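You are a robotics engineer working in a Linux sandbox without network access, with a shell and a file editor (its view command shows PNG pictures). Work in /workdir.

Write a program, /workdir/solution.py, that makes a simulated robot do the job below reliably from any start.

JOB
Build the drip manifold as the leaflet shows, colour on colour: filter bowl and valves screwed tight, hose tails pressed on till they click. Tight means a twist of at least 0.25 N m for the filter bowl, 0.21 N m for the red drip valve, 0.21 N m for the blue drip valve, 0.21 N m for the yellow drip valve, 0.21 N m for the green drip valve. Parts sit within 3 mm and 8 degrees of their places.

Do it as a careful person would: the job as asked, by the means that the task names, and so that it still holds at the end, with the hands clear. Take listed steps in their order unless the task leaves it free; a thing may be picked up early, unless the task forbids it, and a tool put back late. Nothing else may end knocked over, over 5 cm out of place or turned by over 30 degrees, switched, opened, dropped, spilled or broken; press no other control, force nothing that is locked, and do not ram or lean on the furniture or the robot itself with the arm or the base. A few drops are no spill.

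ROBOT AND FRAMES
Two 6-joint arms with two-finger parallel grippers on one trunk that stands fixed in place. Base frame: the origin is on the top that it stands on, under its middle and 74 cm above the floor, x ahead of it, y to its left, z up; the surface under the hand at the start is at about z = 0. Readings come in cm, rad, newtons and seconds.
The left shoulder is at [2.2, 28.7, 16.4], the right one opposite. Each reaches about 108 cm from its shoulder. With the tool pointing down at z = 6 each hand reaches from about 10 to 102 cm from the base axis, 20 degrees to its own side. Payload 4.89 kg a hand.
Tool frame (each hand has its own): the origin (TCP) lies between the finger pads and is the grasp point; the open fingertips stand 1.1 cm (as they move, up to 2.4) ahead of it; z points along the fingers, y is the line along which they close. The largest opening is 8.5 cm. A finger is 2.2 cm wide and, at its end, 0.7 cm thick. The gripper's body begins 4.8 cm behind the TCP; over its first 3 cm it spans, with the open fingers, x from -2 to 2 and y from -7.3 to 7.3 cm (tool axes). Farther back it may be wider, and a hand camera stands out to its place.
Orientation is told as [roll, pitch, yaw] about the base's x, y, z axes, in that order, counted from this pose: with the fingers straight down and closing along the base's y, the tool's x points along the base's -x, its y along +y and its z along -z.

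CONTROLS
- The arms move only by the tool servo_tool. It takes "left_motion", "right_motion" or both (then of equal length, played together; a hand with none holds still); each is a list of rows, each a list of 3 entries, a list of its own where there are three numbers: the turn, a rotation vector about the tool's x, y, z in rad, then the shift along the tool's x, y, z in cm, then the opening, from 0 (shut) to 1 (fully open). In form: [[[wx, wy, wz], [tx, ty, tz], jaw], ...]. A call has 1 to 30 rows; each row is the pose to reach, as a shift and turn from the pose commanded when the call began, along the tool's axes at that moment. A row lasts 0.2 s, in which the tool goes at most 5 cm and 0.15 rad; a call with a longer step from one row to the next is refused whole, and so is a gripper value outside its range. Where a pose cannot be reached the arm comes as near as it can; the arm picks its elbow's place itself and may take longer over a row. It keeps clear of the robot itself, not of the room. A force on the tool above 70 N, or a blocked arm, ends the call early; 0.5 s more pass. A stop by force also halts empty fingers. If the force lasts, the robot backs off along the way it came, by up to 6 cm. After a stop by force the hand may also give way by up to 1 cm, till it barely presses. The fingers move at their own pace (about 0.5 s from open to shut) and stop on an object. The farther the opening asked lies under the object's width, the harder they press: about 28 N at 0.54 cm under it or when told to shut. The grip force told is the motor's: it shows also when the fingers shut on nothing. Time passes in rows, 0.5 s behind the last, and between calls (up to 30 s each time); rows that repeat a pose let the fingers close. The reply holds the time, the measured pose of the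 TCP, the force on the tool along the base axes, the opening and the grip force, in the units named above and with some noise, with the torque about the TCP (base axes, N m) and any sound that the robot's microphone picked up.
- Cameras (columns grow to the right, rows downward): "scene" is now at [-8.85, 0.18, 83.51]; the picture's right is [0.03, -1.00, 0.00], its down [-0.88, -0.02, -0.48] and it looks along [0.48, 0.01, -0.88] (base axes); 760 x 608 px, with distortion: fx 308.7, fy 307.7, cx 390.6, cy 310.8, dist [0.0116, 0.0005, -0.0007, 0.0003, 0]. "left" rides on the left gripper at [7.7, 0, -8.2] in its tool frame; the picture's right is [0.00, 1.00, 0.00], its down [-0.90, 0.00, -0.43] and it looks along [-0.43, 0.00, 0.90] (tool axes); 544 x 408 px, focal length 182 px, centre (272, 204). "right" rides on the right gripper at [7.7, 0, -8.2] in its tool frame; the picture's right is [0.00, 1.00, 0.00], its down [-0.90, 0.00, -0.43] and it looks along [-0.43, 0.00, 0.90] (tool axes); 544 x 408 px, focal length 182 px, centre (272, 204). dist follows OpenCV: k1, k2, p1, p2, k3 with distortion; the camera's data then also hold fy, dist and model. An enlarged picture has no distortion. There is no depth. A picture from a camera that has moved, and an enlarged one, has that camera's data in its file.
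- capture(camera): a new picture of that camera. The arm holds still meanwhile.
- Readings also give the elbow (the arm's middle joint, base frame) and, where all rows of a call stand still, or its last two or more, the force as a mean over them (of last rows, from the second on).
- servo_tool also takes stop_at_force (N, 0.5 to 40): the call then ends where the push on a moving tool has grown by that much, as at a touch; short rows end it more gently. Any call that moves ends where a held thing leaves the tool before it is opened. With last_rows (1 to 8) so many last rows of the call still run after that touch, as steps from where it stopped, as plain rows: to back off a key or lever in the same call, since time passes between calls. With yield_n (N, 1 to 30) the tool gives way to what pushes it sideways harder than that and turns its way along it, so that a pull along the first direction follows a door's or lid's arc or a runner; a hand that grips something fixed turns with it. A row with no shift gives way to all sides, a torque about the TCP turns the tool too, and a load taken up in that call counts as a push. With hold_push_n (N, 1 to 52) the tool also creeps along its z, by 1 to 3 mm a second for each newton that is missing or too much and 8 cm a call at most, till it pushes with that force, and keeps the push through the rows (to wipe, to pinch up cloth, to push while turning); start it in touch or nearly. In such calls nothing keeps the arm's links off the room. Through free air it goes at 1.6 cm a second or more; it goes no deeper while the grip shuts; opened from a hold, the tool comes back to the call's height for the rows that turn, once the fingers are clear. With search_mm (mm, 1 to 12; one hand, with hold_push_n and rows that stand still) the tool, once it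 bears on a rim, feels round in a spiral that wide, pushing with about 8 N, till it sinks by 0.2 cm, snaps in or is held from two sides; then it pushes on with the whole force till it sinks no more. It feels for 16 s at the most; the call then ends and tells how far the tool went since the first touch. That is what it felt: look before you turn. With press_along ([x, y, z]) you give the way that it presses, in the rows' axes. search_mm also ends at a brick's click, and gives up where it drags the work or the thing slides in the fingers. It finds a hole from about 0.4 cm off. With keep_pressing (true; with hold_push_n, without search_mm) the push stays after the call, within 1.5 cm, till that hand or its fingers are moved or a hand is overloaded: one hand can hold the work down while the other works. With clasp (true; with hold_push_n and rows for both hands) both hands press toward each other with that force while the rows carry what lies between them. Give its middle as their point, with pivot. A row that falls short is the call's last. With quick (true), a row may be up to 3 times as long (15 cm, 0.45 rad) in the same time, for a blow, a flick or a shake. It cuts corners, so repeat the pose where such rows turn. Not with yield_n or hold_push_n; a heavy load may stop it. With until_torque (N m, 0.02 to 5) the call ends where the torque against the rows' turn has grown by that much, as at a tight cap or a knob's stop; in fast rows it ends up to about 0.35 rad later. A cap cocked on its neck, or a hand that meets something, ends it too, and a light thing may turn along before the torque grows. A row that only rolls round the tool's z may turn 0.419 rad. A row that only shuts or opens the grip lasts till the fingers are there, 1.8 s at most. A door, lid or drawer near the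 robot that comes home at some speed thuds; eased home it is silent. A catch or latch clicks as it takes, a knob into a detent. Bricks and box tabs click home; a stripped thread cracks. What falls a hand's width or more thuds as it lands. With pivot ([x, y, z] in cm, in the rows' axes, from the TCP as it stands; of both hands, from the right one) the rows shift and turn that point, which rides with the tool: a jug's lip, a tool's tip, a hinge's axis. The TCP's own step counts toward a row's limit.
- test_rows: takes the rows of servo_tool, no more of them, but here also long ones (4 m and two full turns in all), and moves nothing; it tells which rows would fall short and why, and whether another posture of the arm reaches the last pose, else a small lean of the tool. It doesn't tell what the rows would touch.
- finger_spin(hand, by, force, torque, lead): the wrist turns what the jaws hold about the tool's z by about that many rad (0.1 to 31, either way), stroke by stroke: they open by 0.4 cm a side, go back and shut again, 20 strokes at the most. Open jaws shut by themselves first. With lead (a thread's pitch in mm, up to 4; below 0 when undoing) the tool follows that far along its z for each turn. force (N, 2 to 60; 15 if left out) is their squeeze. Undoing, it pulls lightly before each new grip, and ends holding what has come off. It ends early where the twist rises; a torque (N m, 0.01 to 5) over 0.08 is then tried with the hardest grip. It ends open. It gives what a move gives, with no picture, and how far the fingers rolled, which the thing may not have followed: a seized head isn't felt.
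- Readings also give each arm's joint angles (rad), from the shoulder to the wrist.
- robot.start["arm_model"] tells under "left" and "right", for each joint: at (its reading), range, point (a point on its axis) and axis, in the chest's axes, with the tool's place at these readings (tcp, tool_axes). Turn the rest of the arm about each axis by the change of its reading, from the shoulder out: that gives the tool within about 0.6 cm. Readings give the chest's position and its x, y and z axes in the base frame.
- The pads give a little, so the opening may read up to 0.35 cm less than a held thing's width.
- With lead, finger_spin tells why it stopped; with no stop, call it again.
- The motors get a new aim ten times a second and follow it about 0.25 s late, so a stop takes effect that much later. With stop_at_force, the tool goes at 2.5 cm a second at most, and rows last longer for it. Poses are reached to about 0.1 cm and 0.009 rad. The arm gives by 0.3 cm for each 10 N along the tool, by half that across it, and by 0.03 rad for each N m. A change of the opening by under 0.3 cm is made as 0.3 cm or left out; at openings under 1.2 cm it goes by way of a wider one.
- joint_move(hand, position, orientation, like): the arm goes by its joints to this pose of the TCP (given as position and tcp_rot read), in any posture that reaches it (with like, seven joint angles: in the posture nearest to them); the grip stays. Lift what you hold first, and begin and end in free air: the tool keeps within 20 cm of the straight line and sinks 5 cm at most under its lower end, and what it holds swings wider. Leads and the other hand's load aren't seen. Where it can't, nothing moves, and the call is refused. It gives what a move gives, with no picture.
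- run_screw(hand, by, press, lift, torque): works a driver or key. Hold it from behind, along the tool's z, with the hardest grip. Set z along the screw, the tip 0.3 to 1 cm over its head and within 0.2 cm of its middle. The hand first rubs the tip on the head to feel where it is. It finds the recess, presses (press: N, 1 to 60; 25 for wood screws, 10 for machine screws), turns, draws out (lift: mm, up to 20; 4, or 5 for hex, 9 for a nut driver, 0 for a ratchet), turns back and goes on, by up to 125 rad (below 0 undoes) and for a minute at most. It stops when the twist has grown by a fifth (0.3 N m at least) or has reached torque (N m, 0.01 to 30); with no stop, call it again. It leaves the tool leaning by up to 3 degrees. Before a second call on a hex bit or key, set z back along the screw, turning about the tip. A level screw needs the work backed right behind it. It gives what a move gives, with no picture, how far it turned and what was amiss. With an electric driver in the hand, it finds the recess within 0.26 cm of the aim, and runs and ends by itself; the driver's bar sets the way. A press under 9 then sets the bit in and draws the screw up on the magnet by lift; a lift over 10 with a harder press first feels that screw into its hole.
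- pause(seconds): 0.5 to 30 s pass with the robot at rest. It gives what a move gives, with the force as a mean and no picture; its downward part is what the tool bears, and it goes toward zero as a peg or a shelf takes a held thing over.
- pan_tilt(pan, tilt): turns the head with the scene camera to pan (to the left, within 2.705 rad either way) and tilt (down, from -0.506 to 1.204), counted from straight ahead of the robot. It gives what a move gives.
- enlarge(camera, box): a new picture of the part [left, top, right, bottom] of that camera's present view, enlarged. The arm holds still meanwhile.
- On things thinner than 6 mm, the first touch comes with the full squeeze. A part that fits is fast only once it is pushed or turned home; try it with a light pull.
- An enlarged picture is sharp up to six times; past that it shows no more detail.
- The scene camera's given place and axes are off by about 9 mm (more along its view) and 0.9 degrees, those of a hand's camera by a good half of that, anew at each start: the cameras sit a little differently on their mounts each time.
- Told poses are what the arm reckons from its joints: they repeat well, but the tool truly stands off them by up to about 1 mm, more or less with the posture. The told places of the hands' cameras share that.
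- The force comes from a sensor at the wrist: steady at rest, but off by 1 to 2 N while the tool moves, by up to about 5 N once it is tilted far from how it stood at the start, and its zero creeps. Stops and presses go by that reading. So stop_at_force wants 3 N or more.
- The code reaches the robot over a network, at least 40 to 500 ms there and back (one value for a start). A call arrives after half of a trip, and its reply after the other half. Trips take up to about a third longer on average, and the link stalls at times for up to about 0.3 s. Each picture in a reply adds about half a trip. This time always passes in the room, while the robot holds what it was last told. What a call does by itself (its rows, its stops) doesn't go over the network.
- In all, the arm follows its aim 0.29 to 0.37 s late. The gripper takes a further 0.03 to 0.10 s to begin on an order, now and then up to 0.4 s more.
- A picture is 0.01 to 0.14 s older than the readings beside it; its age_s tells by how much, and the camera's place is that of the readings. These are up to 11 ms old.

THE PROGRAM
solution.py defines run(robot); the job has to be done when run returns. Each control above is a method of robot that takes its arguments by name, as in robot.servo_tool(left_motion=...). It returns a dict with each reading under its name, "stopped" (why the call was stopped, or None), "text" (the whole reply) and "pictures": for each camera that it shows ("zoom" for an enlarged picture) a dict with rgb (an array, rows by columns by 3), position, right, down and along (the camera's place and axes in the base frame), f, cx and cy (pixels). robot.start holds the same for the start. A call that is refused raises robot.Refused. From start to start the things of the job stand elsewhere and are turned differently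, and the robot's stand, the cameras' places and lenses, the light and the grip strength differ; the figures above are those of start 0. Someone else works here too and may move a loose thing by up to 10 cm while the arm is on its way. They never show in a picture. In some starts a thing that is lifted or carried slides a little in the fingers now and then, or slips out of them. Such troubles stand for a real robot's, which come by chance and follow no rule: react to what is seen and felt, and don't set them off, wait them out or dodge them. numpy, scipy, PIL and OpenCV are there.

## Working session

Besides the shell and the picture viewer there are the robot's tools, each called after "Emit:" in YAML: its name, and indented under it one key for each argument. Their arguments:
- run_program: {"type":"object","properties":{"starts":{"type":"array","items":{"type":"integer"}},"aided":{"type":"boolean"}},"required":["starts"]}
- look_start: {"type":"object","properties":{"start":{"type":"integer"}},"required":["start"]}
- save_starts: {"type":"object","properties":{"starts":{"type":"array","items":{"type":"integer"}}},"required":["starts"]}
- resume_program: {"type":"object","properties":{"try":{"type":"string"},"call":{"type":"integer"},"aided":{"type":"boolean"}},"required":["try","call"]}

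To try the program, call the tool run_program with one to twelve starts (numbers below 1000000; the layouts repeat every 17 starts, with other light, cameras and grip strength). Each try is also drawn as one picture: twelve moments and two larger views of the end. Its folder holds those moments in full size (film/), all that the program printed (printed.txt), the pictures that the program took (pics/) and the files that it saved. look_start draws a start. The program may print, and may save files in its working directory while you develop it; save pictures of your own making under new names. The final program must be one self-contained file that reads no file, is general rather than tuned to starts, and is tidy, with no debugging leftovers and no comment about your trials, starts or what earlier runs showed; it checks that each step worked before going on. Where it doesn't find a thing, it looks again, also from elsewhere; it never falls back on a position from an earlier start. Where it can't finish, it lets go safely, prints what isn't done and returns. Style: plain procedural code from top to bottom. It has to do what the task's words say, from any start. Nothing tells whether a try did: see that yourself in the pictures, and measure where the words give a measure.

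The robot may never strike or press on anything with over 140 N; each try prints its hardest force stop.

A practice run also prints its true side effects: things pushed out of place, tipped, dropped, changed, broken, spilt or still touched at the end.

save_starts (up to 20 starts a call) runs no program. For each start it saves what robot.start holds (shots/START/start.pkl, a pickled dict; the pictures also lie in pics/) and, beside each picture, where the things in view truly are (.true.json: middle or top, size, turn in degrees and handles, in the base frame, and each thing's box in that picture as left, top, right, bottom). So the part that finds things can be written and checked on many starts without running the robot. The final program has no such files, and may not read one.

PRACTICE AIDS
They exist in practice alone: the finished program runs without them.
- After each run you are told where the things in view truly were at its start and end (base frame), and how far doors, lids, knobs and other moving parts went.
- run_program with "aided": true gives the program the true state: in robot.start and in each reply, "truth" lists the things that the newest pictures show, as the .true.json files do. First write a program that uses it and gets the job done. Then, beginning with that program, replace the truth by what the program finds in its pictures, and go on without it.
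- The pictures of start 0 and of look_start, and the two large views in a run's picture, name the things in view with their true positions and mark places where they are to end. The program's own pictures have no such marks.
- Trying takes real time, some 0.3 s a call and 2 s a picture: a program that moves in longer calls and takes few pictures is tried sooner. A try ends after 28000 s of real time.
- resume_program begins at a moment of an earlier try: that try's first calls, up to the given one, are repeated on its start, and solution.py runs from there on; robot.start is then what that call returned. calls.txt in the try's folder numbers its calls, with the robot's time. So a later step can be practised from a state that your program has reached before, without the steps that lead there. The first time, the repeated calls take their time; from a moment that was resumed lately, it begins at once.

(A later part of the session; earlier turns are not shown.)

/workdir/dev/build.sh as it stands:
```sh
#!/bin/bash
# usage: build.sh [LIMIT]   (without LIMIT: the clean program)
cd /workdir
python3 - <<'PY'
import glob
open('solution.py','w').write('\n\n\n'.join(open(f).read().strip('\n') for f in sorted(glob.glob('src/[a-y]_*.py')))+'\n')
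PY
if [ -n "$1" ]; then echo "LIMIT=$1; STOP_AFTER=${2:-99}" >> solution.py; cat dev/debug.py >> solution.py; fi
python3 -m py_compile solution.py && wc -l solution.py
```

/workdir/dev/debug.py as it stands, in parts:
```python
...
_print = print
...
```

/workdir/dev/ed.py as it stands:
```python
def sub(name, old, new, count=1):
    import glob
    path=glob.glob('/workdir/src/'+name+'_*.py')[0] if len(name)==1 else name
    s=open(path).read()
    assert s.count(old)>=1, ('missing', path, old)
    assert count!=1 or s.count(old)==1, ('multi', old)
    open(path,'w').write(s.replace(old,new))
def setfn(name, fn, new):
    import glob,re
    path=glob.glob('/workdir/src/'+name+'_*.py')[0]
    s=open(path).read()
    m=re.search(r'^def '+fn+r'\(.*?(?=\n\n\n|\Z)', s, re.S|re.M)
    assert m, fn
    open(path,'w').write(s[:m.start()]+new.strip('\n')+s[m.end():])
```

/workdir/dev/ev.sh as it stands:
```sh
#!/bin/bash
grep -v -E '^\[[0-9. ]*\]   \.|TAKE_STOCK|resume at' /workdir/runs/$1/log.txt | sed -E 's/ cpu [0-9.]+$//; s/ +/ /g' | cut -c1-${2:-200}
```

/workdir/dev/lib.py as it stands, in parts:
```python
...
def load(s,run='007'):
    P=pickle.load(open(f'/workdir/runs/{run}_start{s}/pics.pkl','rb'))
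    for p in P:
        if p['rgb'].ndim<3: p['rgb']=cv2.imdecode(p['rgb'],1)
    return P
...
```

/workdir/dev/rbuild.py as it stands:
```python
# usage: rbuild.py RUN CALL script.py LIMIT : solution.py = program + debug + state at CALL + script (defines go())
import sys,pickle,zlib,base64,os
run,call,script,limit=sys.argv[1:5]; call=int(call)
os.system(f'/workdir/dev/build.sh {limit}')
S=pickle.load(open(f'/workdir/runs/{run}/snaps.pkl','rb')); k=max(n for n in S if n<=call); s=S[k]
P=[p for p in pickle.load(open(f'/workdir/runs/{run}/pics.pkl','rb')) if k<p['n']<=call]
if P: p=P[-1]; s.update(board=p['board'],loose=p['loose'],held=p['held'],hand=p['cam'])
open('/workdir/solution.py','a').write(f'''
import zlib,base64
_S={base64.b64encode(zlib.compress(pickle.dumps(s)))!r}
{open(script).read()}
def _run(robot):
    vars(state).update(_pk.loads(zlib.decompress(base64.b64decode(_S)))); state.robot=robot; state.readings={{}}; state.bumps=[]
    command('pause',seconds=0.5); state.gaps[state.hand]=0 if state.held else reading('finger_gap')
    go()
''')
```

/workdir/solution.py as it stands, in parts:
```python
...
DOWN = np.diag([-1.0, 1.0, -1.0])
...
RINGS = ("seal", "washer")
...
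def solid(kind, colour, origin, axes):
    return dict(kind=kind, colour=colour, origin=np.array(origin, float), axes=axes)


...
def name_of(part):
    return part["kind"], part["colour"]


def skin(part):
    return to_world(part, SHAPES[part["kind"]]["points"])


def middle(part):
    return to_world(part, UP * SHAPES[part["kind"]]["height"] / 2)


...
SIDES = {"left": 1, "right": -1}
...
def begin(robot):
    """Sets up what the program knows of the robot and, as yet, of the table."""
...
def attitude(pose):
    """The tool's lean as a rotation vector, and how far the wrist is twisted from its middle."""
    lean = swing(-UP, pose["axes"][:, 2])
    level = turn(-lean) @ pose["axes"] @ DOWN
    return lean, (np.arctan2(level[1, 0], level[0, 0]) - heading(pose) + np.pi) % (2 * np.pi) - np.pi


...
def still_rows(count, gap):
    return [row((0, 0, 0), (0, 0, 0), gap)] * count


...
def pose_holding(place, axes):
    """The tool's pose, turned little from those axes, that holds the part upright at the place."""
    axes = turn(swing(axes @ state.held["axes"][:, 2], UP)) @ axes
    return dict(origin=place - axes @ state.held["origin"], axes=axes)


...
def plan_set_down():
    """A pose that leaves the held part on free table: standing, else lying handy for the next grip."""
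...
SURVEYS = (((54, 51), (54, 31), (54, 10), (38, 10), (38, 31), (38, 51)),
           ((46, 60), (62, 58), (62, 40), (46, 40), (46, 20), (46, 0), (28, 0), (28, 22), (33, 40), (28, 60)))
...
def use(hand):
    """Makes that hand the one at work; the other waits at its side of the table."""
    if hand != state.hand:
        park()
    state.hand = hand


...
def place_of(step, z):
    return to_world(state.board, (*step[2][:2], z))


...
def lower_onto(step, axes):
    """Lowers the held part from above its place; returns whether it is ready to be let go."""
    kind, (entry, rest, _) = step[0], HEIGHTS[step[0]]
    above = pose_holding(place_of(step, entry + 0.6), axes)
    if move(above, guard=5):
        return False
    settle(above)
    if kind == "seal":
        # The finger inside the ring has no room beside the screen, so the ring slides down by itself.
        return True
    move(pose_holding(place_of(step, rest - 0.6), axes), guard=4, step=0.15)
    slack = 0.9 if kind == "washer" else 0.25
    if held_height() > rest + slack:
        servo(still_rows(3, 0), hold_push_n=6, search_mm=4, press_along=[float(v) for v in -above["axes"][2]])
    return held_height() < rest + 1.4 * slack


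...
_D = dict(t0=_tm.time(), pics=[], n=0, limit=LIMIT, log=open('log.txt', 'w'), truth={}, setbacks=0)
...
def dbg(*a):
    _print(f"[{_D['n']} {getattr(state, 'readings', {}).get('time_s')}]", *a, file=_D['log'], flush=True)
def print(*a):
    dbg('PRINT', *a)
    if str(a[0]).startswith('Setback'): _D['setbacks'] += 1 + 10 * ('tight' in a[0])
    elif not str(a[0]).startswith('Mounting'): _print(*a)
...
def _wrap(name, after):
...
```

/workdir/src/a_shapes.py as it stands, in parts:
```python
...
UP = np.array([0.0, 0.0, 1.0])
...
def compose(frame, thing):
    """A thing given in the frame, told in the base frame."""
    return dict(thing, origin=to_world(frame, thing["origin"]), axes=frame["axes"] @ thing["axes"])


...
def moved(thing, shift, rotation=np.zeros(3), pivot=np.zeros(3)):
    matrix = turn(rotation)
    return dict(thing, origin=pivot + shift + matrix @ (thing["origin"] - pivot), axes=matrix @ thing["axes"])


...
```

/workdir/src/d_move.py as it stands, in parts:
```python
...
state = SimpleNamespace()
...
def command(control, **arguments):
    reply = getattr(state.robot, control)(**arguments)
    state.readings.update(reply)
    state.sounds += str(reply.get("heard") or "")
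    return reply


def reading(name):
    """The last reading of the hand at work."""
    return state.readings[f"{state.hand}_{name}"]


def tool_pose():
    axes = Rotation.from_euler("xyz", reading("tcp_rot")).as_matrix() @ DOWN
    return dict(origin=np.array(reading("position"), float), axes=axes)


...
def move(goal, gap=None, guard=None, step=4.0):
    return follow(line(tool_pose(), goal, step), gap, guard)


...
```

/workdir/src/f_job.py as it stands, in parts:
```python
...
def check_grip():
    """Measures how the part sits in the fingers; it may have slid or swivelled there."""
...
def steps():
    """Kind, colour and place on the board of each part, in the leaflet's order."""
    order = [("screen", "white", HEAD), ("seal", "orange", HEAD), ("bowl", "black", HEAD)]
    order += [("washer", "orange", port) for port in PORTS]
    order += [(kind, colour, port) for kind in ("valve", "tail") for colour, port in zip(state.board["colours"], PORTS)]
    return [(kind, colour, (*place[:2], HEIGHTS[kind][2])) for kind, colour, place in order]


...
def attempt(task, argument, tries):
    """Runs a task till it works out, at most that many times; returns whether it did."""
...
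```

```bash
cd /workdir && dev/ev.sh 027_start72 | grep -v "BOARD" | tail -14
```

```text
[5 548.7] CHECK_GRIP orange washer mid [29.02 12.88 13.39] tilt 10.7 like 0.97 ERR [ 0.12 -0.12 -0.01] ttilt 11 inhand [ 0.13 -0.03 1.55] [ 0.02 0.19 -0.98] best 0.97
[7 554.7] CHECK_GRIP orange washer mid [29.02 12.88 13.39] tilt 10.9 like 0.98 ERR [ 0.12 -0.12 -0.01] ttilt 11 inhand [ 0.13 -0.02 1.55] [ 0.02 0.19 -0.98] best 0.98
[9 560.6] CHECK_GRIP orange washer mid [29.02 12.88 13.39] tilt 10.8 like 0.97 ERR [ 0.12 -0.12 -0.01] ttilt 11 inhand [ 0.13 -0.02 1.55] [ 0.02 0.19 -0.98] best 0.97
[11 566.5] CHECK_GRIP orange washer mid [29.02 12.88 13.39] tilt 10.8 like 0.97 ERR [ 0.12 -0.12 -0.01] ttilt 11 inhand [ 0.13 -0.02 1.55] [ 0.02 0.19 -0.98] best 0.97
[13 572.4] CHECK_GRIP orange washer mid [29.02 12.88 13.39] tilt 10.8 like 0.98 ERR [ 0.12 -0.12 -0.01] ttilt 11 inhand [ 0.14 -0.02 1.55] [ 0.02 0.19 -0.98] best 0.98
[15 578.3] CHECK_GRIP orange washer mid [29.02 12.88 13.4 ] tilt 11.0 like 0.98 ERR [ 0.12 -0.12 -0. ] ttilt 11 inhand [ 0.13 -0.02 1.54] [ 0.02 0.19 -0.98] best 0.98
[17 584.2] CHECK_GRIP orange washer mid [29.02 12.88 13.39] tilt 10.9 like 0.98 ERR [ 0.12 -0.12 -0.01] ttilt 11 inhand [ 0.13 -0.02 1.55] [ 0.02 0.19 -0.98] best 0.98
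[21 590.2] CHECK_GRIP orange washer mid [28.93 12.94 13.33] tilt 11.0 like 0.97 ERR [ 0.03 -0.16 0.03] ttilt 11 inhand [ 0.12 -0.01 1.57] [ 0.02 0.19 -0.98] best 0.97
[22 590.2] PLAN_SET_DOWN at [59.13 32.9 2.5 ] lean [0.06 0.01 0. ] part tilt 0.14
[33 610.3] LOCATE orange washer mid [59.13 32.75 0.24] tilt 0.0 like 0.78 ERR [ 0.03 -0.05 0.04] ttilt 0
[34 610.3] PLAN_GRASP slant 0 w 3.3 cost 0.0 at [59.13 32.75 1.99] lean [0. 0. 0.] twist -0.07
[44 626.9] PICK inhand [-0.01 0. 2.34] [ 0. -0. -1.]
[49 632.9] CHECK_GRIP orange washer mid [29.09 12.73 13.05] tilt 2.0 like 0.96 ERR [ 0.09 -0.07 -0.05] ttilt 2 inhand [0.06 0.02 2.22] [ 0.01 0.03 -1. ] best 0.96
[61 649.0] SEEN_ON_PLACE orange washer mid [29.03 12.96 6.43] tilt 0.5 like 0.94 ERR [ 0.03 -0.14 0.03] ttilt 0
```

```bash
cd /workdir && cat > dev/r6.py <<'EOF'
def go():
    check_grip(); step=steps()[6]
    for k in range(3):
      if reading('finger_gap')>1:
        p=tool_pose(); n=compose(p,state.held)['axes'][:,2]; s=-np.sign(n@p['axes'][:,1])
        q=moved(p,s*0.45*p['axes'][:,1]); move(q); move(moved(q,-(6.2+0.4*k)*UP),guard=40,step=0.5); _print(reading('finger_gap'),reading('position'))
        move(p); command('pause',seconds=1); _print(reading('finger_gap'))
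    state.tried,state.bumps,state.placed=[],[],False
    _print(attempt(mount,step,7))
EOF
python3 dev/rbuild.py 023_start72 350 dev/r6.py 600
```

```text
1719 solution.py
```

Emit:
resume_program:
  try: "023_start72"
  call: 350
  aided: true

```text
start 72: the program ran to its end; ended at 622 s after 57 calls; force stops 1, the hardest at 70 N; side effects: none; picture: runs/028_start72/film.png
truly, at the start (base frame, cm): manifold board middle [32.3, 3.2, 4.0], turned -90.0 degrees; filter seal middle [44.8, 23.5, 1.9], turned -90.0 degrees; filter screen middle [41.6, 36.1, 3.7], turned 14.0 degrees; valve washer middle [36.8, 31.0, 1.9], turned -90.0 degrees; valve washer middle [36.8, 23.5, 1.9], turned -90.0 degrees; valve washer middle [29.8, 31.0, 1.9], turned -90.0 degrees; valve washer middle [29.8, 23.5, 1.9], turned -90.0 degrees; filter bowl middle [49.6, 46.8, 3.9], turned -15.0 degrees; red drip valve middle [38.3, -39.1, 3.8], turned 103.0 degrees; red hose tail middle [28.7, -26.5, 3.4], turned 116.0 degrees; blue drip valve middle [46.5, -2.2, 2.9], turned -163.0 degrees; blue hose tail middle [37.4, -33.0, 3.4], turned -75.0 degrees; yellow drip valve middle [56.6, -39.0, 1.4], turned 58.0 degrees; yellow hose tail middle [38.6, -20.7, 3.4], turned -172.0 degrees; green drip valve middle [44.7, -24.6, 3.8], turned -90.0 degrees; green hose tail middle [55.8, -23.8, 1.3], turned -41.0 degrees
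truly, at the end (base frame, cm): manifold board middle [32.2, 3.1, 4.0], turned -91.0 degrees; filter seal middle [36.9, 9.7, 6.4], turned -81.0 degrees; valve washer middle [28.8, -0.2, 6.4], turned -180.0 degrees; valve washer middle [28.7, -6.8, 6.4], turned 180.0 degrees; valve washer middle [28.9, 13.1, 6.4], turned 24.0 degrees; valve washer middle [28.9, 6.4, 6.4], turned -30.0 degrees; filter bowl middle [36.9, 9.7, 10.0], turned 37.0 degrees; red drip valve middle [38.3, -39.1, 3.8], turned 103.0 degrees; red hose tail middle [28.7, -26.5, 3.4], turned 116.0 degrees; blue drip valve middle [46.5, -2.2, 2.9], turned -163.0 degrees; blue hose tail middle [37.4, -33.0, 3.4], turned -75.0 degrees; yellow drip valve middle [56.6, -39.0, 1.4], turned 58.0 degrees; yellow hose tail middle [38.6, -20.7, 3.4], turned -172.0 degrees; green drip valve middle [44.7, -24.6, 3.8], turned -90.0 degrees; green hose tail middle [55.8, -23.8, 1.3], turned -41.0 degrees; filter parts board middle [33.3, 32.0, 1.1], turned -90.0 degrees
truly, parts that move: jar sealer switch turns from 0 (shut) to 50 (open) degrees: -0 at the start, -0 to -0 on the way, -0 at the end
3.28 [29.48, 13.17, 9.27]
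3.28
3.23 [29.28, 13.19, 8.57]
3.23
3.23 [29.26, 13.2, 8.58]
3.23
True
real 69 cpu 3 pics 10 setbacks 0 mounted 7
```

```bash
cd /workdir && dev/ev.sh 028_start72 | grep -v "BOARD" | tail -14
```

```text
[2 537.1] CHECK_GRIP orange washer mid [29.01 12.89 13.37] tilt 10.4 like 0.96 ERR [ 0.11 -0.11 -0.03] ttilt 11 inhand [ 0.12 -0.02 1.57] [ 0.02 0.18 -0.98] best 0.96
[15 559.8] CHECK_GRIP orange washer mid [28.49 13.46 12.26] tilt 7.1 like 0.51 ERR [-0.11 0.26 -0.94] ttilt 14 inhand [-0.45 -0.04 1.84] [ 0.03 0.12 -0.99] best 0.51
[16 559.8] PLAN_SET_DOWN at [58.57 32.95 2.46] lean [0.04 0.01 0. ] part tilt 0.09
[30 583.9] LOCATE orange washer mid [58.62 33.26 0.28] tilt 0.0 like 0.95 ERR [ 0.12 -0.04 0.08] ttilt 0
[31 583.9] PLAN_GRASP slant 0 w 3.3 cost 0.0 at [58.62 33.26 2.03] lean [ 0. -0. 0.] twist -0.08
[41 600.4] PICK inhand [-0.03 -0. 2.3 ] [ 0. 0. -1.]
[46 606.4] CHECK_GRIP orange washer mid [29.11 12.95 13.24] tilt 3.7 like 0.98 ERR [ 0.11 -0.15 -0.06] ttilt 4 inhand [0.06 0.02 2.21] [ 0.02 -0.06 -1. ] best 0.98
[57 621.5] SEEN_ON_PLACE orange washer mid [29.01 12.96 6.45] tilt 0.4 like 0.95 ERR [ 0.11 -0.14 0.05] ttilt 0
```

```bash
cd /workdir && python3 - <<'EOF'
import sys; sys.path.insert(0,'dev')
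from ed import *
sub('f','''    move(pose_holding(place_of(step, rest - 0.6), axes), guard=4, step=0.15)
''','''    if not move(pose_holding(place_of(step, rest - 0.9), axes), guard=4, step=0.15):
        return False
''')
EOF
cat > dev/stress.py <<'EOF'
_servo = servo
def servo(rows, **options):
    if state.held and _D.get('drop') and _sys._getframe(2).f_code.co_name == 'travel':
        _D['drop'] = False
        k = int(_D['rng'].integers(0, len(rows))); gap = reading('finger_gap') + 0.6
        rows = rows[:k] + [[r[0], r[1], gap / 8.5] for r in (rows + rows[-1:] * 3)[k:k + 3]]
        command('servo_tool', **{f'{state.hand}_motion': rows}); dbg('DROPPED at', tool_pose()['origin'], 'row', k)
        return _servo(still_rows(1, 0))
    return _servo(rows, **options)
def _run(robot):
    begin(robot); _D['rng'] = np.random.default_rng(int(abs(robot.start['left_position'][0]) * 1000) + SEED)
    for hand in SIDES: use(hand)
    if not any(attempt(get_bearings, places, 1) for places in SURVEYS * 2): _print('no bearings'); return
    failed = []; out = []
    for step in steps():
        if any(f[2][:2] == step[2][:2] and f[0] == 'valve' for f in failed): continue
        print(f"Mounting the {step[1]} {step[0]}.")
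        state.tried, state.bumps, state.placed = [], [], False
        _D['drop'] = d = _D['rng'].random() < PDROP; _D['setbacks'] = 0
        ok = attempt(mount, step, 5); out.append(f"{step[1][0]}{step[0][:2]}{'D' * d}{_D['setbacks']}{'' if ok else '-FAIL'}"); _D['out'] = out
        if not ok:
            failed.append(step); _D['drop'] = False; attempt(withdraw, None, 2)
            same = [p for p in state.loose if name_of(p) == step[:2]]
            if same and not state.placed:
                worst = _D.get('located') if any(p is _D.get('located') for p in same) and all(p['likeness'] for p in same) else min(same, key=lambda p: p['likeness'])
                state.loose = [p for p in state.loose if p is not worst]
_wrap('locate', lambda r, *a: _D.update(located=r))
_run2 = run
def run(robot):
    _run2(robot); _print(*_D.get('out', []))
EOF
cat > dev/t33.py <<'EOF'
from lib import *
import lib
start=pickle.load(open('shots/0/start.pkl','rb')); W=pickle.load(open('dev/w10.pkl','rb'))
lib.reachable=lambda poses: True
begin(SimpleNamespace(start=start)); state.board,state.leaflet,state.loose,state.bare=W[40]; state.hand='left'
for k in RINGS:
    state.readings['left_finger_gap']=0.4; state.held=solid(k,'orange',(0,0,2),DOWN); check_grip(); p=plan_set_down(); print(p['origin'],attitude(p),middle(compose(p,state.held)),skin(compose(p,state.held))[:,2].min())
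EOF
python3 dev/t33.py; python3 dev/t9.py 40 47 49; dev/build.sh 3300; (echo "SEED=0; PDROP=0.55"; cat dev/stress.py) >> solution.py; python3 -m py_compile solution.py
```

```text
[60.113 41.218  6.537] (array([ 0.18 , -0.435,  0.   ]), np.float64(-1.3560254473149296)) [62.    42.     2.528] 0.0
[61.551 44.551  2.898] (array([ 0.333, -0.333,  0.   ]), np.float64(-0.9437706952228835)) [62.    45.     1.651] 0.1715560342515492
40 6 10 gv Nonew1.6/0.74/c14.7 ->(62,-30,t0.17) 0w3.2/0.00/c0.0 | yv -0.77w3.2/0.94/c4.5 ->(59,-18,t0.17) 0w3.2/0.00/c0.0 | bt -1.57w2.88/0.03/c5.8 ->(50,-39,t1.57) 1.1w2.88/0.47/c3.8 ->(50,-39,t0.17) 0w2.88/0.00/c0.0
47 13 12 gv -0.77w3.2/0.91/c4.4 ->(59,-30,t0.17) 0w3.2/0.00/c0.0 | yv 1.1w3.2/0.54/c4.3 ->(56,-45,t0.17) 0w3.2/0.00/c0.0 | bv -1.57w3.2/0.12/c6.0 ->(59,-24,t1.57) 1.1w3.2/0.47/c3.8 ->(59,-24,t0.17) 0w3.2/0.00/c0.0 | bt -1.57w2.88/0.02/c5.7 ->(53,-48,t1.57) 1.1w2.88/0.47/c3.8 ->(53,-48,t0.17) 0w2.88/0.00/c0.0
49 15 6 ws 1.1w2.76/0.40/c4.7 ->(59,45,t0.17) 0w2.76/0.00/c0.0 | bv 0.35w3.2/0.35/c2.6 | bt 1.1w2.88/0.50/c3.9 ->(56,-36,t0.17) 0w2.88/0.00/c0.0
1720 solution.py
```

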